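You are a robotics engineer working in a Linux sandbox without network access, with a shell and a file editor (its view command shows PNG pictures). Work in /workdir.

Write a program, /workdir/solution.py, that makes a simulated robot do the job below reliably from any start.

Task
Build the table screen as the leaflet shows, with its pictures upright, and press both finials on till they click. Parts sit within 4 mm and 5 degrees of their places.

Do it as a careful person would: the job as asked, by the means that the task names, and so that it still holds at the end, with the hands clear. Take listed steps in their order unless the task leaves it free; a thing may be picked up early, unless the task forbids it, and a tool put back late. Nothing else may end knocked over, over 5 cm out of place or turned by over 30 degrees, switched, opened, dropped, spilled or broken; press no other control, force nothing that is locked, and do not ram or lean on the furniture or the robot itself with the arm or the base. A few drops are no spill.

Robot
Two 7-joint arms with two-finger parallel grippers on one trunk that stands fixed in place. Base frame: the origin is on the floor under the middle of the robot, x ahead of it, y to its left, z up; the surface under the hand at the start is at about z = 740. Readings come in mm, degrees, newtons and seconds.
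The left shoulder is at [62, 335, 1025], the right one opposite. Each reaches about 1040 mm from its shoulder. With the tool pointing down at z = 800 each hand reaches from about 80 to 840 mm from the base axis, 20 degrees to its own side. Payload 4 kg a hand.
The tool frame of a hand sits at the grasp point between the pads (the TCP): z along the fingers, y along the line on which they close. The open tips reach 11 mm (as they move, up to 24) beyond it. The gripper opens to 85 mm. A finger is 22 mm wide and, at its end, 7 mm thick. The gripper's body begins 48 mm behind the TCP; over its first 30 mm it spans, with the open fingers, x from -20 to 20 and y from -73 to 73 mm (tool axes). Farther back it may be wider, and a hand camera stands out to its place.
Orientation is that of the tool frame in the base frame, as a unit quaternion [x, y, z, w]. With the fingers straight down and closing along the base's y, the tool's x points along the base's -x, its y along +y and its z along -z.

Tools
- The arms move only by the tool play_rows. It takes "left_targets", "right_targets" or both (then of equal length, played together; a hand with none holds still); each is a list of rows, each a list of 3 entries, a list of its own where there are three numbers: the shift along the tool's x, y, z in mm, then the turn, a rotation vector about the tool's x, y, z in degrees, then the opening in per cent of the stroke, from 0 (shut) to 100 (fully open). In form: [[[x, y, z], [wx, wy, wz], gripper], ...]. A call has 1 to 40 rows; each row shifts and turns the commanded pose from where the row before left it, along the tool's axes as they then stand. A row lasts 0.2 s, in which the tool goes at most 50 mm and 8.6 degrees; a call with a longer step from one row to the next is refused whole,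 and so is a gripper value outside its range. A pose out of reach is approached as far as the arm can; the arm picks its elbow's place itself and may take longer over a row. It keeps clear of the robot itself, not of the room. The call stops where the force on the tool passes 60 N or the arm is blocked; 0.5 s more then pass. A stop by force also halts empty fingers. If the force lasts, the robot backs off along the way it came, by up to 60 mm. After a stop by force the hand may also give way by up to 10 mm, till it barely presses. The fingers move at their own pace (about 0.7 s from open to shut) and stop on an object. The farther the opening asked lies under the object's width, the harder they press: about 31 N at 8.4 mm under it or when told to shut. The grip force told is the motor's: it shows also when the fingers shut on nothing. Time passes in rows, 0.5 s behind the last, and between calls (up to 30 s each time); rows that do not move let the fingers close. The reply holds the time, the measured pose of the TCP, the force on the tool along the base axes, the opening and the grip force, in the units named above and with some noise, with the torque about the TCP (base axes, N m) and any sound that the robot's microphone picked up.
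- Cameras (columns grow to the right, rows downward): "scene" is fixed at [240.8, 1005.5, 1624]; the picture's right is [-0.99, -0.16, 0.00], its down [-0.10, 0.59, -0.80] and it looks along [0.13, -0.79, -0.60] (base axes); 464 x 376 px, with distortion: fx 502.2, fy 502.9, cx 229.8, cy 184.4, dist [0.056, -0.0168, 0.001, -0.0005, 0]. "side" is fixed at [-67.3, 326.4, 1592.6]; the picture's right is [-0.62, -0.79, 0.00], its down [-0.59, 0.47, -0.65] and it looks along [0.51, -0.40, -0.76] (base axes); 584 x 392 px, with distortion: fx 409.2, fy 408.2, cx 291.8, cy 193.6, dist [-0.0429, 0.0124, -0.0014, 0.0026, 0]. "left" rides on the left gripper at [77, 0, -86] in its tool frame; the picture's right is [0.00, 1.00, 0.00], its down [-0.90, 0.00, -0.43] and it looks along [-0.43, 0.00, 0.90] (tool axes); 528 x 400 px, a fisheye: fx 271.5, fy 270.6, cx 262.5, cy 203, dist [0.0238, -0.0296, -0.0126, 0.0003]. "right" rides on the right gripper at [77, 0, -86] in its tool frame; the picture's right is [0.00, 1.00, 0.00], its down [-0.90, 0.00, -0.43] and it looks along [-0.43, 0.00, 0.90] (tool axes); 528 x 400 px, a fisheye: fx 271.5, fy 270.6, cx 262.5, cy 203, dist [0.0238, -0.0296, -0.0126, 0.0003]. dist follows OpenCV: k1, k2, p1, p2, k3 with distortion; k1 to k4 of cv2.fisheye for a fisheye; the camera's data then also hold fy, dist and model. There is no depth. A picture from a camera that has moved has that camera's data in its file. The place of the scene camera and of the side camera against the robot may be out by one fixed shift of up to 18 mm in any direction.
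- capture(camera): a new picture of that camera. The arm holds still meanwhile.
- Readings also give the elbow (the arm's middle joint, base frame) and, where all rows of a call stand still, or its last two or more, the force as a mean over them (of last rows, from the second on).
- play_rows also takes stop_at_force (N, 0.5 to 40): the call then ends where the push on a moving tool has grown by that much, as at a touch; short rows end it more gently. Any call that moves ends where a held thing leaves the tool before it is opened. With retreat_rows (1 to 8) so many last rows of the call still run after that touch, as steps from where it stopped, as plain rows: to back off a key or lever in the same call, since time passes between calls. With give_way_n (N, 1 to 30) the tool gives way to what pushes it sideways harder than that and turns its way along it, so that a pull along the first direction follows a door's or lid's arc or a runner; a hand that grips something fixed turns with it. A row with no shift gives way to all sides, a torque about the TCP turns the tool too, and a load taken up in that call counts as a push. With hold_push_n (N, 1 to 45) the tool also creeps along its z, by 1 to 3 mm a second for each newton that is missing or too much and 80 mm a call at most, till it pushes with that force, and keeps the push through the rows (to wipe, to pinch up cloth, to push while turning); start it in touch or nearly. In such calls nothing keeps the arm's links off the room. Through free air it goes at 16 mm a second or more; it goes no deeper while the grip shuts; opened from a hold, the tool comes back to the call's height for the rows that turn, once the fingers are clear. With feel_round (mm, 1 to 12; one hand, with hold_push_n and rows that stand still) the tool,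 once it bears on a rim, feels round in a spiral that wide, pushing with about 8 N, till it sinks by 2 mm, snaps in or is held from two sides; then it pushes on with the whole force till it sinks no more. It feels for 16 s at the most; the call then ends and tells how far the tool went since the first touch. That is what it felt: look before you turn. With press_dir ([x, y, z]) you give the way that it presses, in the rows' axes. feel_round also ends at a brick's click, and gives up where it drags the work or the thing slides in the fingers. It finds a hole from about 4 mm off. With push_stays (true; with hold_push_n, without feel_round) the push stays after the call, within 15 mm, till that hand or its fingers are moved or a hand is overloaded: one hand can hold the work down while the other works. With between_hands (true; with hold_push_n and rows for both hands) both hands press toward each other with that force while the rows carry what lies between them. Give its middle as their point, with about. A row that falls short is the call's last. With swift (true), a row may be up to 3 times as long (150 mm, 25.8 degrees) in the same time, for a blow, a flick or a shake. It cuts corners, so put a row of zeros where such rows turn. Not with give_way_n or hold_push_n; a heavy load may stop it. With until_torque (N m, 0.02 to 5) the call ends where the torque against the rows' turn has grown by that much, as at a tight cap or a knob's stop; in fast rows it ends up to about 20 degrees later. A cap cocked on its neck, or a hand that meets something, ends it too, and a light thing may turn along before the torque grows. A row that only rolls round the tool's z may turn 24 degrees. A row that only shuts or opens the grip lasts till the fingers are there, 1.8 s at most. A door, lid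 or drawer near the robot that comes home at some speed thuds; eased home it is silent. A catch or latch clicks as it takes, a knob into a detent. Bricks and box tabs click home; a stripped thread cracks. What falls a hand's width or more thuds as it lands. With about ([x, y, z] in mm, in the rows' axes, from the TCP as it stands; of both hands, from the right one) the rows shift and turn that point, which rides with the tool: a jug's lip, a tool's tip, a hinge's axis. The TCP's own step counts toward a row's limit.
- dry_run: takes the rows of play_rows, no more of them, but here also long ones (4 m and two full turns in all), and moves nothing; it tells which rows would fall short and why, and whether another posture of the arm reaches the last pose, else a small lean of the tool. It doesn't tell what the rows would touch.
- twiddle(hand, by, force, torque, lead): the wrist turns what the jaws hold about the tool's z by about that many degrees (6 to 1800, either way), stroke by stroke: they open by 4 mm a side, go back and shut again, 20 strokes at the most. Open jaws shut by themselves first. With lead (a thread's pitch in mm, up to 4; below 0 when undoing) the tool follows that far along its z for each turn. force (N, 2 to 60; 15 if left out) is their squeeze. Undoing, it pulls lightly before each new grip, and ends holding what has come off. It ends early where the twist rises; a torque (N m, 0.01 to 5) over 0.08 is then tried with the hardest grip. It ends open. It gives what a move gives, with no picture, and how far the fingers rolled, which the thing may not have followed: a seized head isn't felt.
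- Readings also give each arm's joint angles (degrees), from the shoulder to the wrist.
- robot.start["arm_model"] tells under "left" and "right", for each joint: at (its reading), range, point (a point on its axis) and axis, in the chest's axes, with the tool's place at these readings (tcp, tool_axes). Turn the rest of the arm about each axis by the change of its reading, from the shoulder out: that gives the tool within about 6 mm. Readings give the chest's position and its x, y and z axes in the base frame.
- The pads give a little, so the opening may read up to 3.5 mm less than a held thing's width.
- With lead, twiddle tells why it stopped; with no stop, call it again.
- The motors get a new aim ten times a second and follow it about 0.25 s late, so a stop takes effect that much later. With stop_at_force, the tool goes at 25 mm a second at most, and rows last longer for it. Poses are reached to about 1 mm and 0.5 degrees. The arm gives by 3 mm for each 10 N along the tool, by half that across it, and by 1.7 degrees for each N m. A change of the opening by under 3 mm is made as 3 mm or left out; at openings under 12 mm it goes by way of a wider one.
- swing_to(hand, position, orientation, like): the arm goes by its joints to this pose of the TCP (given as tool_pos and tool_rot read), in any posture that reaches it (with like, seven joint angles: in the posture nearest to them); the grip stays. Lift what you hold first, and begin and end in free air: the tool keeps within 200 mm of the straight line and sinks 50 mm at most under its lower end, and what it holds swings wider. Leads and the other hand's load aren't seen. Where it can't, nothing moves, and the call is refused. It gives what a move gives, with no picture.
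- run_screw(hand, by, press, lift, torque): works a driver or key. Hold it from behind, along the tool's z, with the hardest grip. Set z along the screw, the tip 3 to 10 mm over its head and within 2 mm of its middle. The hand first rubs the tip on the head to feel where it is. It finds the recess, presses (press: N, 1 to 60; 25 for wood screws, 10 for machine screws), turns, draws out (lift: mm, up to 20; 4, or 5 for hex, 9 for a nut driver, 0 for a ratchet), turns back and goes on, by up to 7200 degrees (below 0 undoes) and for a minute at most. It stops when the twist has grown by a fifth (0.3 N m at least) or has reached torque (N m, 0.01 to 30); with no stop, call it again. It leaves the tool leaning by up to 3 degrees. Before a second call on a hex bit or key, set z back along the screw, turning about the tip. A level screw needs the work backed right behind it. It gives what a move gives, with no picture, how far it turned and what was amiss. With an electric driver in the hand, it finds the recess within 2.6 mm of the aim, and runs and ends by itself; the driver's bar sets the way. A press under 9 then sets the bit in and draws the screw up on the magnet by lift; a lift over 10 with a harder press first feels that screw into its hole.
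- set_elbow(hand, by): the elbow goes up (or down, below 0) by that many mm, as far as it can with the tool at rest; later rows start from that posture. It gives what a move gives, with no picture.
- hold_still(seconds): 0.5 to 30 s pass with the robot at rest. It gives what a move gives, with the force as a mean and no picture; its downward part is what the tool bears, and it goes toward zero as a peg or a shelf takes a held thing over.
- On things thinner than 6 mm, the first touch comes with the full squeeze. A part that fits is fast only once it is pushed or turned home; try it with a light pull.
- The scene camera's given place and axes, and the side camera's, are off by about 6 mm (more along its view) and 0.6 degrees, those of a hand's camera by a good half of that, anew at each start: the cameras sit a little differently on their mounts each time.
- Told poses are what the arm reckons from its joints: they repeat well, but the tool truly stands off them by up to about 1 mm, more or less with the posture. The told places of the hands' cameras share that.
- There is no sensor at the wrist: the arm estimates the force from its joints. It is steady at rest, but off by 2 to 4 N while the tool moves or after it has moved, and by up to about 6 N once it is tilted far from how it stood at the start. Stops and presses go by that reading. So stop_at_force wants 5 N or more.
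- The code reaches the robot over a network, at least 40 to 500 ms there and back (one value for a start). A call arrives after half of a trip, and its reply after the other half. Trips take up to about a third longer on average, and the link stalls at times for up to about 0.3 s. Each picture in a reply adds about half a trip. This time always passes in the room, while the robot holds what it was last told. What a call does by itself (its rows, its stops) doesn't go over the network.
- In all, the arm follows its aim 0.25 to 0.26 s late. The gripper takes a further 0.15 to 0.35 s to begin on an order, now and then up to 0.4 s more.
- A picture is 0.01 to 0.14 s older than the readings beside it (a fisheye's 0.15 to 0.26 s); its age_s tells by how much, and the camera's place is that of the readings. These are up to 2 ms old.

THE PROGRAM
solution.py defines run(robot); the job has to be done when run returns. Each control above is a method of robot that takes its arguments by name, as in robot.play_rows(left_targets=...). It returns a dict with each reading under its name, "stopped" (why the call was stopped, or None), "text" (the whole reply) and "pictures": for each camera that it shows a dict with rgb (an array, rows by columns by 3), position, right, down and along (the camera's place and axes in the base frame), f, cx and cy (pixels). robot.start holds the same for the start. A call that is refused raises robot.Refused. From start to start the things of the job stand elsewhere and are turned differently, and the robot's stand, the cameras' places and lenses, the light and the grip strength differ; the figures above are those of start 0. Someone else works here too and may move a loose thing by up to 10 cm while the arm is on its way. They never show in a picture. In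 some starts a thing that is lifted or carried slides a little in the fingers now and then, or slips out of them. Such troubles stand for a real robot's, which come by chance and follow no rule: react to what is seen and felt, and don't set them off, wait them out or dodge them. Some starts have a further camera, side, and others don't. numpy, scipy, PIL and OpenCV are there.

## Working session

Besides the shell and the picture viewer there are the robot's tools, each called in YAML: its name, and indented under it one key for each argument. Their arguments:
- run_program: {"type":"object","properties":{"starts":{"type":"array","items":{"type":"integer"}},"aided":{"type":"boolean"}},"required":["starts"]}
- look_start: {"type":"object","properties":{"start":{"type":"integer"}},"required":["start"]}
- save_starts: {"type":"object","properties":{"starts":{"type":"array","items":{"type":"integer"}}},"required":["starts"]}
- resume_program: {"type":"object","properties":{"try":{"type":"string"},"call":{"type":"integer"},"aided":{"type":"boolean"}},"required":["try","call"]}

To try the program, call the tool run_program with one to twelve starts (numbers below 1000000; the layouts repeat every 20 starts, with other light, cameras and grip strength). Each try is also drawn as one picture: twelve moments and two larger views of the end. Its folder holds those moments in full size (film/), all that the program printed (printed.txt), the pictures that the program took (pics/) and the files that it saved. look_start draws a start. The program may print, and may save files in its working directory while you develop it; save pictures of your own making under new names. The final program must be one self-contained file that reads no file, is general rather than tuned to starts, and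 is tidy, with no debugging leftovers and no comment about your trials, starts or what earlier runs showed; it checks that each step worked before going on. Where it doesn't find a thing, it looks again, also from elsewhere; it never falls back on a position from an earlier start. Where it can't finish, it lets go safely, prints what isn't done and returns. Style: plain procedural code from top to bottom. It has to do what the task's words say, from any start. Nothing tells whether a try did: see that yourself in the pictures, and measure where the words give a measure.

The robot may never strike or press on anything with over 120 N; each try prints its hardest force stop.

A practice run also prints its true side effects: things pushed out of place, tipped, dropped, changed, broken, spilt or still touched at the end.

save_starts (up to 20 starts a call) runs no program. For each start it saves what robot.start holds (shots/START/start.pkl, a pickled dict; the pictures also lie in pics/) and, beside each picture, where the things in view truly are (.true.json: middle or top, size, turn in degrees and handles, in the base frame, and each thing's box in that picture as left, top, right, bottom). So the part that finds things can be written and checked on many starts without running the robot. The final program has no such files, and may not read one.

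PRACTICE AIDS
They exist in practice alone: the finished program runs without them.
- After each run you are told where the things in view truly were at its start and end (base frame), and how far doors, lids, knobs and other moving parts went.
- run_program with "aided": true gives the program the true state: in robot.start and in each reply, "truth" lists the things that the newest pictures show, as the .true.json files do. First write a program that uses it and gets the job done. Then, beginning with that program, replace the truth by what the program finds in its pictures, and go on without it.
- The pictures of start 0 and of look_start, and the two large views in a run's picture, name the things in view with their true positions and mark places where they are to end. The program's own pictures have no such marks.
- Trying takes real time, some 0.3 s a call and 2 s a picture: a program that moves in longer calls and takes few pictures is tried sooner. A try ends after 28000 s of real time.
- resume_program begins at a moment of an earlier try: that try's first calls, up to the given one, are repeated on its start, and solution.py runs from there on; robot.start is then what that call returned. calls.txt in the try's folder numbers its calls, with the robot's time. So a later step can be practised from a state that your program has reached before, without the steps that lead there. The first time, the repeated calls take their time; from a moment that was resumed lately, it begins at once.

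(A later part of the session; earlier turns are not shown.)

```bash
cd /workdir; cat src/f_building.py; cat tools/rec.py
```

```text
# ---------------------------------------------------------------- putting parts in

# The heights over its seat at which each part is first lined up, and at which it meets its counterpart.
ARRIVAL = {"brace": 52, "post": 115, "narrow panel": 197, "middle rail": 157, "plum panel": 143, "top rail": 60, "finial": 42}
MOUTH = {"brace": 13.7, "post": 19.7, "narrow panel": 160, "middle rail": 120, "plum panel": 106, "top rail": 22.5, "finial": 10.5}
# The hand cannot follow these two all the way between the posts; they slide the rest down their grooves.
SLIDES_DOWN = {"narrow panel": 50, "middle rail": 35}
# How far a part may be from its supposed pose between the pads, and in its seat.
IN_THE_FINGERS = np.array([3, 0.2, 3, 0.3, 5, 0.2])
IN_ITS_SEAT = np.array([0.3, 0.3, 0.2, 0.2, 0.2, 0.2])
BETWEEN_CAMERAS = np.array([2, 2, 2, 0.15, 0.15, 0.15])
PADS = shift(z=14)


def lowest_lift(kind, pose, width, others):
    """How near to its seat the hand can bring a part without touching anything, or None if not near enough."""
    def free(lift):
        return all(clearance(hand_at(shift(z=lift) @ pose, opening), others) > (4 if kind in SLIDES_DOWN else 2.5)
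                   for opening in (width + 12, width))

    lowest = SLIDES_DOWN.get(kind, 0)
    if not all(free(lowest + more) for more in (0, 10, 20)):
        return None
    for step in (8, 2):
        while lowest >= step and free(lowest - step):
            lowest -= step
    return lowest


def way_to_seat(hand, item, seat, grasp):
    """Of the seat's like poses, the one in which this hand best puts the part in; the drop that is left
    and how awkward it all is. None if the hand cannot do it."""
    kind, others, base, ways = item["kind"], things_about(item), the_base()["pose"], []
    seats = [] if grasp["rough"] else [seat @ same for same in ALIKE.get(kind, [turn()])]
    for way in sorted(seats, key=lambda one: (base @ one @ grasp["pose"])[:3, 2] @ [-0.5, SIDE[hand], 0]):
        pose = base @ way @ grasp["pose"]
        if len(ways) == 3 or pose[2, 2] > 0.3 or clearance(hand_at(way_in(pose)[-1], grasp["width"] + 12), others) < 3:
            continue
        drop, failures = lowest_lift(kind, pose, grasp["width"], others), count_near(pose, failed_seatings[hand])
        if drop is not None and failures < 3:
            effort = strain(hand, [shift(z=ARRIVAL[kind]) @ pose, *way_in(shift(z=drop) @ pose)[::4]], others)
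            if effort < np.inf:
                ways.append((way, drop, effort + drop / 4 + 3 * failures))
    return min(ways, key=lambda way: way[2], default=None)


def takeovers(giver, item, seat, hold):
    """The grasps in which the other hand could take a part from this hold and then seat it."""
    def apart(first, second):
        return distance_between(first, second, 3) > 2.5

    giving = hand_at(hold["pose"], hold["width"] + 12)
    for grasp in [] if hold["rough"] else grasps(item["kind"]):
        taking = hand_at(grasp["pose"], grasp["width"] + 12)
        if (apart(hand_at(hold["pose"], hold["width"]), hand_at(grasp["pose"], grasp["width"]))
                and all(apart(giving, dict(taking, pose=pose)) for pose in way_in(grasp["pose"]))
                and all(apart(taking, dict(giving, pose=pose)) for pose in way_in(hold["pose"])[1:])
                and way_to_seat(OTHER[giver], item, seat, grasp)):
            yield grasp


def ways_to_take(item, holds):
    return [(grasp["cost"] + extra, hand, grasp) for extra, hand in zip((0, 4), hands_for(item)) for grasp in holds]


def direct_grasp(item, seat):
    """The best (hand, grasp, opening) for taking a part and seating it without a change of hold, or None."""
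    best, least = None, np.inf
    for cost, hand, grasp in ways_to_take(item, grasps(item["kind"])):
        room = cost < least and room_to_take(hand, item, grasp)
        way = room and cost + room[1] < least and way_to_seat(hand, item, seat, grasp)
        if way and cost + room[1] + way[2] < least:
            best, least = (hand, grasp, room[0]), cost + room[1] + way[2]
    return best


def open_grasps(item, holds):
    """Some (hand, grasp, opening) with which a part can be taken, the best first."""
    rooms = ((cost, hand, grasp, room_to_take(hand, item, grasp)) for cost, hand, grasp in ways_to_take(item, holds))
    found = islice((one for one in rooms if one[3]), 40)
    return [(hand, grasp, room[0]) for _, hand, grasp, room in sorted(found, key=lambda one: one[0] + 3 * one[3][1])]


def choose_grasp(item, seat):
    """A direct grasp; else one from which the other hand can take over; else any that is good for moving the part."""
    choice = direct_grasp(item, seat)
    if choice:
        return choice
    choices = open_grasps(item, grasps(item["kind"]))
    for hand, grasp, opening in choices[:8]:
        if next(takeovers(hand, item, seat, grasp), None):
            return hand, grasp, opening
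    choices = [one for one in choices if grasp_pose(item, one[1])[2, 2] < -0.98] or open_grasps(item, pinches(item))
    if not choices:
        raise Trouble(f"there is no way to take the {item['kind']}")
    return choices[0]


def watching_poses(hand, point, across):
    """Poses from which this hand's camera sees a point, best from along a level line through it."""
    poses = []
    for swerve in range(0, 360, 20):
        for elevation, cost in ((28, 0), (42, 1), (14, 1.5), (55, 3)):
            towards_eye = carry(turn(z=heading(across) + swerve) @ turn(y=-elevation), X)
            for distance in (200, 250, 310):
                for roll in (0, 90, -90, 180):
                    camera = frame(point + distance * towards_eye, -towards_eye, UP) @ turn(z=roll) @ turn(x=-6)
                    pose = camera @ arms[hand]["fingers"]
                    away = np.linalg.norm(wrist_at(pose) - arms[hand]["points"][1] - [250, 0, 0])
                    poses.append((cost + 5 * np.sin(np.radians(swerve)) ** 2 + distance / 40 + abs(roll) / 180
                                  + max(0, away - 250) / 60, pose))
    return [pose for _, pose in sorted(poses, key=lambda pair: pair[0])]


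def watch(robot, hand, item, point, coming):
    """Brings the free hand to where it sees the held part meet its counterpart, clear of the poses to come."""
    holder, others = OTHER[hand], obstacles(hand)
    others += [hand_at(pose, arms[holder]["width"] + 12) for pose in coming]
    points = carry(item["pose"], item["shape"]["points"][::3])
    points = points[np.argsort(np.linalg.norm(points - point, axis=1))[:len(points) * 2 // 3]]
    points = np.vstack([points, points - [0, 0, 30]])
    blockers = [one for one in things_about(item) if one["kind"] != "base"] + [hand_at(where(holder), arms[holder]["width"])]
    arms[hand]["offset"] = None
    if arms[hand]["opening"] < 85:
        set_opening(robot, hand, 85.0)
    for most_hidden, most_strain in ((0.25, 3), (0.25, 9), (0.5, 9)):
        tried = 0
        for pose in watching_poses(hand, point, where(holder)[:3, 1]):
            if tried == 6 or SIDE[hand] * (wrist_at(pose) - wrist_at(where(holder)))[1] < 40:
                continue
            eye = (pose @ inverse(arms[hand]["fingers"]))[:3, 3]
            hidden = cast(eye, unit(points - eye), blockers)[0] < np.linalg.norm(points - eye, axis=1) - 12
            if hidden.mean() < most_hidden and clearance_along(hand, [pose], others) > 20 and strain(
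                    hand, [pose], others) < most_strain:
                if travel(robot, hand, pose):
                    return
                tried += 1
        park(robot, hand)
    raise Trouble(f"the {hand} hand finds no place to watch from")


def fit_frame(views, rounds, loose=(), between=BETWEEN_CAMERAS):
    """Fits the base with its parts and the second camera, and with them some (part, pivot, spread) that have play."""
    whole = [the_base()] + seated()
    freedoms = [([item], pivot, spread) for item, pivot, spread in loose]
    freedoms += [(whole, the_base()["pose"], [2, 2, 0.5, 0.08, 0.08, 1]), (views[1:], None, between)]
    items = whole + [item for item, _, _ in loose if not among(item, whole)]
    return fit(views, items, scene + [view["gripper"] for view in views], freedoms, rounds)


def look_at_frame(robot, hand):
    """Both hands' views, with the base and its parts found in them as this hand's camera sees the world.

    As long as the watching hand stays where it is, so does the small offset between the two cameras."""
    views, watcher = look(robot, hand, OTHER[hand]), arms[OTHER[hand]]
    for _ in range(3):
        supposed, told = the_base()["pose"], views[1]["pose"]
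        set_base(supposed)
        if watcher["offset"] is None:
            shares = fit_frame(views, ((9, 6, 4), (3, 2)))
        else:
            views[1]["pose"] = told @ watcher["offset"]
            shares = fit_frame(views, ((4, 3), (2, 2)), between=BETWEEN_CAMERAS / 4)
        if max(shares[0], np.mean(sorted(shares)[-3:])) > (0.38 if watcher["offset"] is None else 0.5):
            if watcher["offset"] is None:
                watcher["offset"] = inverse(told) @ views[1]["pose"]
            return views
        set_base(supposed)
        views = [corrected(view) for view in views]
        if watcher["offset"] is None and not find_base(views, around(the_base(), 260)):
            break
        watcher["offset"] = None
    raise Trouble("the base is not where it was")


def between_pads(hand, pose):
    """The pose nearest to this one that a part can take by sliding and turning between the pads."""
    pads, first = where(hand) @ PADS, inverse(PADS) @ arms[hand]["first grip"]
    return pads @ nudge(step_between(pads, pose @ inverse(first)) * [1, 0, 1, 0, 1, 0]) @ first


def measure_in_hand(robot, hand, item):
    """Learns where the frame is and how the part sits in the fingers. Tells whether that is much as supposed."""
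    views, arm = look_at_frame(robot, hand), arms[hand]
    pads, supposed = where(hand) @ PADS, between_pads(hand, where(hand) @ arm["grip"])
    slides = [(0, down, 0) for down in (0, 7, 14, 21, 28, -7)]
    wider = list(product((0, 5, -5), (0, 7, 14, 21, 28, -7, -14, -21, -28), (0,))) + list(
        product((0,), (0, 7, 14, 21), (10, -10, 22, -22)))
    for changes in (slides, wider):
        guesses = [pads @ shift(x, 0, z) @ turn(y=angle) @ inverse(pads) @ supposed for x, z, angle in changes]
        share = best_of(views, item, guesses, (pads, IN_THE_FINGERS))
        if share > 0.58:
            break
    if share < 0.3:
        item["pose"] = supposed
        raise Trouble(f"the {item['kind']} cannot be made out in the hand")
    item["pose"] = between_pads(hand, item["pose"])
    fit_frame(views, ((3, 2, 2),), [(item, pads, IN_THE_FINGERS)] + [(part, None, IN_ITS_SEAT) for part in seated()],
              BETWEEN_CAMERAS / 4)
    arm["grip"] = inverse(where(hand)) @ item["pose"]
    distance, angle = gap(inverse(supposed) @ pads, inverse(item["pose"]) @ pads)
    return distance < 7 and angle < 10


def over_seat(seat, lift):
    """The pose of a part so high over its seat. What goes between or onto the posts follows their lean."""
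    base, posts = the_base()["pose"], [part for part in seated() if part["kind"] == "post"]
    if len(posts) < 2:
        return shift(z=lift) @ base @ seat
    level = min(seat[2, 3] + lift - 33, 180) * UP
    due = np.array([carry(post["seat"], level) for post in posts])
    lean = np.array([carry(inverse(base) @ post["pose"], level) for post in posts]) - due
    slope = (lean[1] - lean[0]) / (due[1, 0] - due[0, 0])
    x, y, _ = lean.mean(0) + slope * seat[0, 3] + seat[:3, 3]
    return base @ shift(x, y, lift) @ turn(z=np.degrees(slope[1])) @ shift(-seat[0, 3]) @ seat


def tool_over(hand, seat, lift, aside=np.eye(4)):
    return over_seat(seat, lift) @ aside @ inverse(arms[hand]["grip"])


def misfit(item, pose):
    """How far the part's foot is from that of a pose, across and upward, and by what angle it is turned."""
    offset = item["pose"][:3, 3] - pose[:3, 3]
    angle = np.degrees(np.arccos(min(1.0, item["pose"][2, 2]))) if item["kind"] == "finial" else gap(item["pose"], pose)[1]
    return np.linalg.norm(offset[:2]), offset[2], angle


def half_length(item):
    return 80 if item["shape"]["half"][0] > 50 else 8


def slant(item):
    """How far the ends of the part's foot are above and below its middle."""
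    return half_length(item) * abs(item["pose"][2, 0])


def height_left(item, seat):
    """How far the higher end of the part's foot is over its seat."""
    return misfit(item, the_base()["pose"] @ seat)[1] + slant(item)


def line_up(robot, hand, item, seat, lift, aside=np.eye(4)):
    """Holds the part over its seat and corrects the hand till the pictures show it there."""
    for _ in range(4):
        if not measure_in_hand(robot, hand, item):
            raise Trouble(f"the {item['kind']} has slid in the fingers")
        across, up, angle = misfit(item, over_seat(seat, lift))
        if across > 20:
            raise Trouble("the base has been moved")
        go(robot, hand, tool_over(hand, seat, lift, aside), 4, stop_at_force=10)
        if across < 3 and abs(up) < 4 and angle < (5 if item["kind"] == "finial" else 2):
            return
    raise Trouble(f"the {item['kind']} does not line up")


def enter(robot, hand, item, seat):
    """Lowers the part a little way into its counterpart. Where it meets the rim, it tries again beside, in a spiral."""
    kind, mouth = item["kind"], MOUTH[item["kind"]]
    for attempt in range(16):
        radius = 0.6 * np.sqrt(max(0, attempt - 1))
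        twist = min(1.5, np.degrees(radius / half_length(item))) * np.sin(1.7 * attempt)
        aside = shift(*carry(turn(z=137.5 * attempt), radius * X)) @ turn(z=twist)
        line_up(robot, hand, item, seat, mouth + 6, aside)
        move(robot, hand, tool_over(hand, seat, mouth - 6, aside), 1.5, stop_at_force=7)
        if height_left(item, seat) < mouth - 3:
            measure_in_hand(robot, hand, item)
            if height_left(item, seat) < mouth - 3:
                return
        lower_end = misfit(item, over_seat(seat, 0))[1] - slant(item)
        go(robot, hand, shift(z=max(8, mouth + 6 - lower_end)) @ aimed(hand), 3)
    raise Trouble(f"the {kind} does not find its way in")


def slide_home(robot, hand, item, seat, drop):
    for force in (8, 14, 20):
        move(robot, hand, tool_over(hand, seat, drop or -1.5), 2, stop_at_force=force)
        if height_left(item, seat) < drop + 2.5:
            return
        measure_in_hand(robot, hand, item)


def press_till_click(robot, hand, item, seat):
    for _ in range(3):
        move(robot, hand, tool_over(hand, seat, -7), 0.7, stop_at_force=35)
        if clicked():
            return
        measure_in_hand(robot, hand, item)
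        if height_left(item, seat) < 1:
            return
    raise Trouble("the finial does not click")


def check_seat(robot, hand, item, seat):
    item["pose"] = the_base()["pose"] @ seat
    if not sits_in(look_at_frame(robot, hand), item, seat):
        raise Trouble(f"the {item['kind']} does not sit in its place")


def seat_part(robot, hand, item, seat, drop):
    """Takes the held part to its seat, puts it in, lets go and looks whether it sits."""
    kind, seated_pose = item["kind"], the_base()["pose"] @ seat @ inverse(arms[hand]["grip"])
    lifts = [ARRIVAL[kind], 69, MOUTH[kind] + 6] if kind == "post" else [ARRIVAL[kind], MOUTH[kind] + 6]
    watched = over_seat(seat, MOUTH[kind] + (55 if kind == "post" else 10))[:3, 3]
    coming = way_in(tool_over(hand, seat, drop))[::4]
    failed_seatings[hand].append(seated_pose)
    reach(robot, hand, tool_over(hand, seat, ARRIVAL[kind]), coming)
    watch(robot, OTHER[hand], item, watched, coming)
    sounds.clear()
    try:
        for lift, lower in zip(lifts, lifts[1:]):
            line_up(robot, hand, item, seat, lift)
            go(robot, hand, tool_over(hand, seat, lower), 3, stop_at_force=8)
        enter(robot, hand, item, seat)
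        if kind == "finial":
            press_till_click(robot, hand, item, seat)
        else:
            slide_home(robot, hand, item, seat, drop)
    except Trouble:
        if arms[hand]["held"] and height_left(item, seat) < ARRIVAL[kind]:
            move(robot, hand, shift(z=ARRIVAL[kind] - height_left(item, seat)) @ aimed(hand), 3, stop_at_force=10)
        raise
    failed_seatings[hand].pop()
    let_go(robot, hand, rise=12)
    check_seat(robot, hand, item, seat)


def meeting_poses(giver, item, grasp):
    """Poses of a held part at which both hands can hold it, leaning in from their own sides."""
    taker, hold, others = OTHER[giver], inverse(arms[giver]["grip"]), things_about(item)
    own, new = hold[:3, 2], grasp["pose"][:3, 2]
    between = frame((hold[:3, 3] + grasp["pose"][:3, 3]) / 2, own + new, own - new)
    for z, y, x, yaw, lean in product((860, 950, 1060), (0, 130, -130, 250, -250), (520, 440, 600), (0, 30, -30), (0, 25)):
        pose = shift(x, y, z) @ turn(z=yaw) @ turn(y=-lean) @ frame((0, 0, 0), -Z, Y if giver == "right" else -Y) @ inverse(between)
        giving, taking = ([pose @ one @ shift(z=-back) for back in (0, 1.6 * STAND_OFF)] for one in (hold, grasp["pose"]))
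        if clearance(dict(item, pose=pose), others) < 30 or min(clearance(hand_at(one, 50), others) for one in giving + taking) < 30:
            continue
        joints = next(postures(giver, giving, others), None)
        if joints is not None and strain(giver, giving, others) + strain(taker, taking[::-1], others + limbs(giver, joints)) < 5:
            yield pose


def hand_over(robot, giver, item, seat):
    """Passes the part to the other hand in a grasp that is good for seating it. Tells whether there was one."""
    taker = OTHER[giver]
    for grasp in islice(takeovers(giver, item, seat, present_grasp(giver)), 6):
        pose = next(meeting_poses(giver, item, grasp), None)
        if pose is None:
            continue
        giving = way_in(pose @ inverse(arms[giver]["grip"]))[::4]
        reach(robot, giver, giving[0], giving[1:])
        set_opening(robot, taker, grasp["width"] + 12)
        taking = item["pose"] @ grasp["pose"]
        if not travel(robot, taker, taking @ shift(z=-1.6 * STAND_OFF), [taking]):
            park(robot, taker)
            if not travel(robot, taker, taking @ shift(z=-1.6 * STAND_OFF), [taking]):
                raise Trouble(f"the {taker} hand cannot get at the {item['kind']}")
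        for back in (STAND_OFF, STAND_OFF - 20):
            go(robot, taker, item["pose"] @ grasp["pose"] @ shift(z=-back), 10, stop_at_force=10)
            views = look(robot, taker, giver)
            if fit(views, [item], scene + [view["gripper"] for view in views], [
                    ([item], where(giver) @ PADS, [3, 1.2, 3, 3, 5, 3]), (views[1:], None, BETWEEN_CAMERAS)])[0] < 0.3:
                raise Trouble(f"the {item['kind']} cannot be made out in the hand")
            arms[giver]["grip"] = inverse(where(giver)) @ item["pose"]
        close_on(robot, taker, item, grasp, item["pose"] @ grasp["pose"])
        let_go(robot, giver)
        go(robot, giver, aimed(giver) @ shift(z=-50), 15)
        return True
    return False


def fit_part(robot, kind, seat):
    """Gets a part of this kind into a hand that can seat it, and seats it."""
    for _ in range(5):
        if holder():
            hand = holder()
            item, grasp = arms[hand]["held"], present_grasp(hand)
        else:
            loose = [item for item in of_kind(kind) if "seat" not in item]
            if not loose:
                raise Trouble(f"no {kind} is to be seen")
            in_the_way = [item for item in loose if clearance(item, [the_base()] + seated()) < 10]
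            item = next((item for item in in_the_way or loose if direct_grasp(item, seat)), (in_the_way or loose)[0])
            hand, grasp = pick_up(robot, item, lambda: choose_grasp(item, seat))
        way = way_to_seat(hand, item, seat, grasp)
        if way:
            seat_part(robot, hand, item, *way[:2])
            return
        if grasp["rough"] or not hand_over(robot, hand, item, seat):
            lay_down(robot, hand, lambda: direct_grasp(item, seat))
    raise Trouble(f"no hand can bring the {kind} to its seat")


def build(robot):
    """Works through the leaflet; after a mishap it looks afresh and goes on from what it sees."""
    mishaps, must_look = 0, True
    while len(seated()) < len(SEATS) and mishaps < 10:
        done = len(seated())
        try:
            if must_look:
                survey(robot, (0, 0, 25, -25)[mishaps % 4])
            else:
                fit_part(robot, *SEATS[done])
            mishaps, must_look = mishaps * (len(seated()) == done), False
        except (Trouble, robot.Refused) as trouble:
            print(f"Trying again: {trouble}")
            mishaps += 1
            must_look = must_look or holder() is None or mishaps % 3 == 0


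def finish(robot):
    """Leaves both hands empty and clear of the work."""
    for hand in HANDS:
        try:
            if arms[hand]["held"]:
                lay_down(robot, hand, lambda: True)
            park(robot, hand)
        except (Trouble, robot.Refused) as trouble:
            print(f"While clearing away: {trouble}")


def run(robot):
    set_up_arms(robot.start)
    views = [make_view(robot.start["pictures"][hand], hand, where(hand), arms[hand]["width"]) for hand in HANDS]
    for view in views:
        learn_table_looks(view)
    scene[:] = [thing("table", shift(z=TABLE)), thing("mast", shift(z=TABLE)), find_wall(views[1])]
    build(robot)
    finish(robot)
    missing = [kind for kind, _ in SEATS[len(seated()):]]
    print(f"Not done: {', '.join(missing)}" if missing else "The screen is built.")


# ---- practice only: record every reply
import pickle as _pk, time as _tm, traceback as _tb, zlib as _zl, base64 as _b64, copy as _cp
_run = run
_NAME = {'base':'screen base','brace':'carved brace','post':'grooved post','plum panel':'plum blossom panel','finial':'brass finial','leaflet':'screen leaflet'}
class _Rec:
    def __init__(s, r): s._r = r; s.start = r.start; s.Refused = r.Refused; s.log = [('start', {}, r.start)]; s.snaps = []; s.truth = []; s.t = 0; s.share = 0
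    def __getattr__(s, n):
        def f(**k):
            try: o = getattr(s._r, n)(**k)
            except s.Refused as e: s.log.append((n, k, ('refused', str(e)))); _say('REFUSED', n, e); raise
            s.log.append((n, k, o)); s.t = o.get('time_s', s.t)
            if n != 'capture' and o.get('truth'): s.now = o['truth']
            if n == 'capture': s.truth = (o.get('truth') or []) + (s.truth if s.log[-2][0] == 'capture' else [])
            heard = [l for l in o['text'].split('\n') if not l.startswith(('time_s', 'left', 'right', 'chest')) and l.strip()] if n != 'capture' else []
            if o.get('stopped') or heard: _say('stop:', o.get('stopped'), heard, [o.get(h + '_ft_force') for h in HANDS])
            return o
        return f
def _say(*a):
    with open('notes.txt', 'a') as f: print(f'[{len(_R.log) - 1} t{_R.t:.0f}]', *a, file=f)
def _show(tag, hand, *names):
    o = _R.log[-1][2]
    print(tag, round(_R.t), np.round(arms[hand]['pose'][:3, 3], 1), arms[hand]['force'], (o.get('stopped') or '')[:17], [l[:90] for l in o['text'].split('\n') if not l.startswith(('time_s', 'left', 'right', 'chest', 'stopped')) and l.strip()] or '', end=' ')
    for n in names:
        c = [t for t in _R.now if t['name'] == _NAME.get(n, n)]
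        if c:
            t = min(c, key=lambda t: np.linalg.norm((arms[hand]['pose'][:3, 3] - t['centre']) * [1, 1, .2])); print('|', n[:4], *[int(v) for v in t['centre']], 'y', int(t['yaw']), 't', t['tilt'], 'foot', int(t['foot_top_z'][0] - 773), end=' ')
    print()
def _state():
    sc = [{k: v for k, v in i.items() if k != 'shape'} for i in scene]
    ar = {h: dict(a, held=next((n for n, i in enumerate(scene) if i is a['held']), None)) for h, a in arms.items()}
    return _cp.deepcopy((sc, ar))
def _restore(st):
    scene[:] = [dict(i, shape=SHAPES[i['kind']]) for i in st[0]]
    for h, a in st[1].items(): arms[h] = dict(a, held=None if a['held'] is None else scene[a['held']])
def _err(it):
    c = [t for t in _R.truth if t['name'] == _NAME.get(it['kind'], it['kind'])]
    if not c: return ''
    p = middle_of(it); t = min(c, key=lambda t: np.linalg.norm(p - t['centre']))
    ax = it['pose'][:3, 2] if it['kind'] == 'finial' else it['pose'][:3, 0]
    per = 180 if it['kind'] in ALIKE and it['kind'] != 'finial' else 360
    off = 90 if it['kind'] in ('leaflet', 'post board', 'panel board', 'brace') else 0
    return f"E{np.round(p - t['centre'], 1)} y{(heading(ax) - t['yaw'] - off + per / 2) % per - per / 2:.1f} t{np.degrees(np.arccos(min(1, it['pose'][2, 2]))):.1f}/{t['tilt']}"
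def _wrap(name, after=None):
    f = globals().get(name)
    if f is None: return
    def g(robot, *a, **k):
        idx = lambda x: ('item', next((n for n, i in enumerate(scene) if i is x), None)) if isinstance(x, dict) and 'shape' in x else None if callable(x) else x
        _R.snaps.append((name, len(_R.log) - 1, [idx(x) for x in a], _state()))
        old = [x['pose'] if isinstance(x, dict) and 'shape' in x else None for x in a]
        try: r = f(robot, *a, **k)
        except Trouble as e: _say(name, 'TROUBLE', e); raise
        try:
            if after: after(r, old, *a)
        except Exception as e: _say('REC ERROR', name, repr(e))
        return r
    globals()[name] = g
def _after_item(tag):
    def after(r, old, hand, item, *a):
        _say(tag, hand[0], item['kind'], np.round(np.array(r if r is not None else 0, float), 2), round(_R.share, 2), 'd', np.round(step_between(old[1] @ shift(*item['shape']['middle']), item['pose'] @ shift(*item['shape']['middle'])), 1), _err(item), ('| base ' + _err(the_base()) + ''.join(' p' + str(np.round(carry(inverse(the_base()['pose']) @ p['pose'], 175 * UP) - carry(p['seat'], 175 * UP), 1)[:2]) for p in seated() if p['kind'] == 'post')) if tag in ('meas', 'seat') else '')
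    return after
_wrap('measure_in_hand', _after_item('meas')); _wrap('check_seat', _after_item('seat')); _wrap('look_around', lambda r, old, item: _after_item('around')(0, [0] + old, '-', item)); _wrap('look_closely', _after_item('close')); _wrap('fit_part'); _wrap('hand_over', lambda r, *a: _say('HAND OVER', r)); _wrap('lay_down', lambda *a: _say('LAID DOWN')); _wrap('seat_part'); _wrap('close_on', lambda r, o, h, i, g, *a: _say('grip', h[0], i['kind'], arms[h]['width'], 'cost', g['cost']))
_bo, _bm = best_of, best_match
def best_of(*a): _R.share = _bo(*a); return _R.share
def best_match(*a):
    r = _bm(*a); _R.share = r['share'] if r else 0; return r
_wrap('survey', lambda *a: _say('survey', [(i['kind'][:8], round(i.get('share', 0), 2)) for i in scene[3:]]))
def run(robot):
    global _R
    np.set_printoptions(precision=2, suppress=True, linewidth=250, legacy='1.25')
    r = _R = _Rec(robot); t = _tm.time()
    try:
        if '_RESUME' in globals():
            _restore(_pk.loads(_b64.b64decode(_RESUME))); take_readings(r.start)
            for _a in arms.values(): _a['aim'] = _a['pose']
            globals().get('experiment', build)(r)
        else: _run(r)
    except Exception: _tb.print_exc(limit=-3)
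    finally:
        for e in r.log:
            if isinstance(e[2], dict) and e[0] != 'start':
                for p in e[2].get('pictures', {}).values(): p['rgb'] = None
        _pk.dump(r.log, open('log.pkl', 'wb')); _pk.dump(r.snaps, open('snaps.pkl', 'wb')); print('real', round(_tm.time() - t), 'cpu', round(_tm.process_time()), 'sim', r.t)
```

```bash
cd /workdir; export OMP_NUM_THREADS=1; cat tools/evalr.py; (timeout 500 python3 tools/evalr.py 020_start20:0 020_start22:0 020_start27:0 020_start28:0 020_start29:0 020_start31:0 > /tmp/e1.txt 2>&1 &) ; timeout 500 python3 tools/evalr.py 020_start32:0 020_start34:0 020_start35:0 020_start36:0 020_start38:0 020_start39:0 > /tmp/e2.txt 2>&1; sleep 20; cat /tmp/e1.txt /tmp/e2.txt | cut -c1-260
```

```text
"""replays surveys offline: usage evalr.py RUN[:k] ...  (k-th survey, default all)"""
import sys; sys.path.insert(0,'/workdir/tools')
from dbg import *
from multiprocessing import Pool
def views_between(m,R,a,b):
    V=[]; truth=[]
    for i in range(a+1,b+1):
        n,k,o=R.L[i]
        if n=='hold_still':
            R.i=i-1; V+=m.look(R,R.L[i+1][1]['camera']); truth=truth+R.truth
    return V,truth
def one(arg):
    run,*ks=arg.split(':'); m=module(); R=Run(m,run); out=[]
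    S=[(x,(R.S+[(0,len(R.L)-1)])[j+1][1]) for j,x in enumerate(R.S) if x[0]=='survey']
    for k,(sn,end) in enumerate(S):
        if ks and str(k) not in ks: continue
        if k>2 and not ks: break
        R.restore(sn)
        for a in m.arms.values(): a.setdefault('offset',None)
        if m.holder(): continue
        if k==0:
            m.set_up_arms(R.L[0][2])
            for h in m.HANDS: m.learn_table_looks(m.make_view(R.L[0][2]['pictures'][h],h,m.where(h),m.arms[h]['width']))
        V,truth=views_between(m,R,sn[1],end); V=V[:8]
        if os.environ.get('SET'): exec(os.environ['SET'],m.__dict__)
        t=time.time()
        try: m.recognise(V)
        except m.Trouble as e: out.append(f'{run} {k} TROUBLE {e}'); continue
        R.truth=truth; s=f'{run} s{k} {time.time()-t:.0f}s'
        for it in m.scene[3:]:
            if 'seat' in it: continue
            tr=R.true(it); e=np.linalg.norm(m.middle_of(it)-tr['centre']) if tr else -1
            if e>(8 if it['kind']!='leaflet' else 25) or it.get('share',1)<0.5 or (tr and it['kind']!='finial' and abs(np.degrees(np.arccos(min(1,abs(it['pose'][2,2]))))-min(tr['tilt'],180-tr['tilt']))>12): s+=f" | {it['kind']} err {e:.0f} sh {it.get('share',0):.2f}"
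        for kind in dict(m.SEATS):
            d=sum(p==kind for p,_ in m.SEATS)-len(m.of_kind(kind))
            if d: s+=f' | MISSING {d} {kind}'
        out.append(s)
    return out
if __name__=='__main__':
    for o in Pool(2).imap(one,sys.argv[1:]):
        for l in o: print(l,flush=True)
020_start20 s0 94s
020_start22 s0 103s | middle rail err 2 sh 0.74
020_start27 s0 124s | middle rail err 1 sh 0.76
020_start28 s0 123s
020_start29 s0 88s
020_start31 s0 89s
020_start32 s0 72s
020_start34 s0 116s
020_start35 s0 85s
020_start36 s0 94s
020_start38 s0 126s
020_start39 s0 113s
```

```bash
cd /workdir; export OMP_NUM_THREADS=1; cat tools/t17.py; grep -h "middle rail" runs/020_start22/notes.txt runs/020_start27/notes.txt | cut -c1-200 | head -20; (timeout 550 python3 tools/t17.py 020_start22 > /tmp/e1.txt 2>&1 &) ; timeout 550 python3 tools/t17.py 020_start27 > /tmp/e2.txt 2>&1; sleep 20; cat /tmp/e1.txt /tmp/e2.txt | cut -c1-260
```

```text
"""replays look_around fits: RUN[:first k]"""
import sys; sys.path.insert(0,'/workdir/tools')
from dbg import *
from multiprocessing import Pool
def one(arg):
    run,*ks=arg.split(':'); m=module(); R=Run(m,run); out=[]
    for j,sn in enumerate(R.S):
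        if sn[0]!='look_around' or (ks and not any(int(k)-12<sn[1]<=int(k) for k in ks)): continue
        it=R.restore(sn)[0]; end=(R.S+[(0,len(R.L)-1)])[j+1][1]; V=[];T=[]
        for i in range(sn[1]+1,end+1):
            if R.L[i][0]=='hold_still' and len(V)<3 and R.L[i+1][0]=='capture': R.i=i-1; V+=m.look(R,R.L[i+1][1]['camera']); T+=R.truth
        if len(V)<3: continue
        if os.environ.get('KIND') and it['kind'] not in os.environ['KIND']: continue
        R.truth=T; t=time.time(); box=[]
        d=m.find_again(it,lambda:box.append(m.tell_apart(it,V)) or box[0]); tr=R.true(it)
        ax=it['pose'][:3,2] if it['kind']=='finial' else it['pose'][:3,0]
        out.append(f"{run} {sn[1]} {it['kind']} {time.time()-t:.0f}s moved {np.array(d)} sh {box[0]['share'] if box[0] else 0:.2f} E {m.middle_of(it)-tr['centre'] if tr else None} tilt {np.degrees(np.arccos(min(1,it['pose'][2,2]))):.0f}/{tr and tr['tilt']} up {it['pose'][2,:3]}")
        if os.environ.get('DRAW'): pack([draw(m,v,[it],m.scene,3,crop=True) for v in V])
    return out
if __name__=='__main__':
    for o in Pool(2).imap(one,sys.argv[1:]):
        for l in o: print(l,flush=True)
[294 t553] around - middle rail 0.0 0.77 d [ 0.2  0.4  1.7 -0.2  0.8 -0.1] E[ 0.4  1.4 -0.1] y-0.1 t5.3/0 
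[300 t575] close l middle rail [0.34 0.32] 0.69 d [-0.  -0.3 -0.   0.   0.  -0.3] E[ 0.7  1.2 -0.1] y-0.4 t5.3/0 
[304 t582] grip l middle rail 17.3 cost 1.0
[313 t612] meas l middle rail 1.0 0.84 d [ 0.9 -0.5  1.   0.  -0.2 -0.1] E[0.6 1.4 0.1] y0.0 t0.2/0 | base E[0.3 1.3 1.1] y0.2 t0.1/0 p[ 0.1 -0.2] p[0.2 0.1]
[318 t618] meas l middle rail 1.0 0.79 d [ 0.3  0.2  0.7 -0.1 -0.1  0.3] E[-0.2  0.7  0.9] y0.7 t0.2/0 | base E[0.2 1.2 1.2] y0.2 t0.0/0 p[-0.1  0.5] p[ 0.2 -0.1]
[323 t624] meas l middle rail 1.0 0.8 d [-0.2  0.   0.1  0.1  0.2  0. ] E[0.4 1.1 0.4] y0.1 t0.2/0 | base E[0.4 1.2 1.2] y0.2 t0.0/0 p[0.  0.3] p[ 0.3 -0. ]
[331 t642] seat l middle rail 0.0 0.7 d [ -0.1  -0.2 -25.   -0.2   0.1   0.1] E[0.1 1.5 0.6] y0.1 t0.0/0 | base E[0.1 1.5 1.2] y0.1 t0.0/0 p[-0.  0.] p[0. 0.]
[291 t572] around - middle rail 0.0 0.7 d [ 1.1  0.4  1.9  3.3  0.2 -0.2] E[-0.3  0.8 -0.2] y-0.5 t0.0/0 
[295 t582] close l middle rail [0.97 0.02] 0.83 d [-0.9 -0.3  0.   0.  -0.  -0. ] E[-0.2 -0.2 -0.2] y-0.5 t0.0/0 
[299 t588] grip l middle rail 17.3 cost 20.0
[317 t632] grip r middle rail 17.3 cost 5.0
[329 t662] meas r middle rail 0.0 0.58 d [-8.9 -0.6 -6.6 -0.1  3.6 -0.1] E[  8.9 -17.9  -0.8] y-0.5 t3.7/4 | base E[-1.2  0.1  0.3] y-0.2 t0.1/0 p[-0.1 -0.1] p[0.3 0.1]
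[330 t666] seat_part TROUBLE the middle rail has slid in the fingers
[330 t666] fit_part TROUBLE the middle rail has slid in the fingers
[335 t669] meas r middle rail 1.0 0.63 d [-5.5 -0.2 -0.2 -0.  -0.2 -0. ] E[  7.3 -13.5   0.7] y-0.1 t0.1/0 | base E[-1.2  0.1  0.3] y-0.2 t0.0/0 p[-0.2 -0. ] p[0.5 0.4]
[339 t673] meas r middle rail 1.0 0.61 d [-0.4  0.3  0.4  0.   0.   0.1] E[  6.6 -12.8   0.6] y-0.0 t0.1/0 | base E[-1.2  0.2  0.5] y-0.2 t0.1/0 p[-0.  -0.1] p[0.4 0.3]
[344 t679] meas r middle rail 0.0 0.71 d [-16.6  -0.    7.   -0.1   7.7   0.1] E[-0.2  0.   0. ] y0.1 t8.1/8 | base E[-1.2  0.1  0.5] y-0.3 t0.2/0 p[-0.2  0. ] p[ 1.1 -0.3]
[345 t683] seat_part TROUBLE the middle rail has slid in the fingers
[345 t683] fit_part TROUBLE the middle rail has slid in the fingers
[362 t729] around - middle rail 0.0 0.75 d [ 0.1 -0.6 -5.  -2.6  4.3  0.1] E[-0.8  0.1  1. ] y-0.2 t2.5/0 
020_start22 284 middle rail 1s moved [1.72 0.86] sh 0.76 E [ 0.4   1.32 -0.17] tilt 5/0 up [-0.   -0.09  1.  ]
020_start22 367 top rail 2s moved [0.75 0.28] sh 0.77 E [0.42 1.11 0.03] tilt 0/0 up [-0. -0.  1.]
020_start22 409 finial 6s moved [5.4  2.91] sh 0.51 E [0.85 0.53 0.25] tilt 89/88 up [-1.   -0.    0.02]
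020_start22 424 finial 6s moved [0.17 0.19] sh 0.49 E [0.71 0.38 0.25] tilt 89/88 up [-1.    0.    0.02]
020_start22 474 finial 7s moved [  6.34 154.23] sh 0.56 E [-0.7   0.59  1.22] tilt 85/88 up [-1.    0.    0.09]
020_start27 280 middle rail 1s moved [2.23 3.32] sh 0.70 E [-0.29  0.78 -0.2 ] tilt 0/0 up [ 0. -0.  1.]
020_start27 352 middle rail 1s moved [5.06 5.14] sh 0.76 E [-0.77  0.07  0.96] tilt 3/0 up [ 0.   -0.05  1.  ]
020_start27 432 top rail 1s moved [0.84 0.04] sh 0.83 E [-0.48 -0.35  0.02] tilt 0/0 up [-0. -0.  1.]
020_start27 474 finial 6s moved [4.49 7.48] sh 0.56 E [-1.29 -0.97  0.58] tilt 82/88 up [-0.99  0.    0.15]
020_start27 525 finial 2s moved [4.1  4.86] sh 0.70 E [-0.17  0.3   0.95] tilt 84/88 up [-0.99 -0.    0.1 ]
```

```bash
cd /workdir; tools/build.sh
```

```text
2046 solution.py
```

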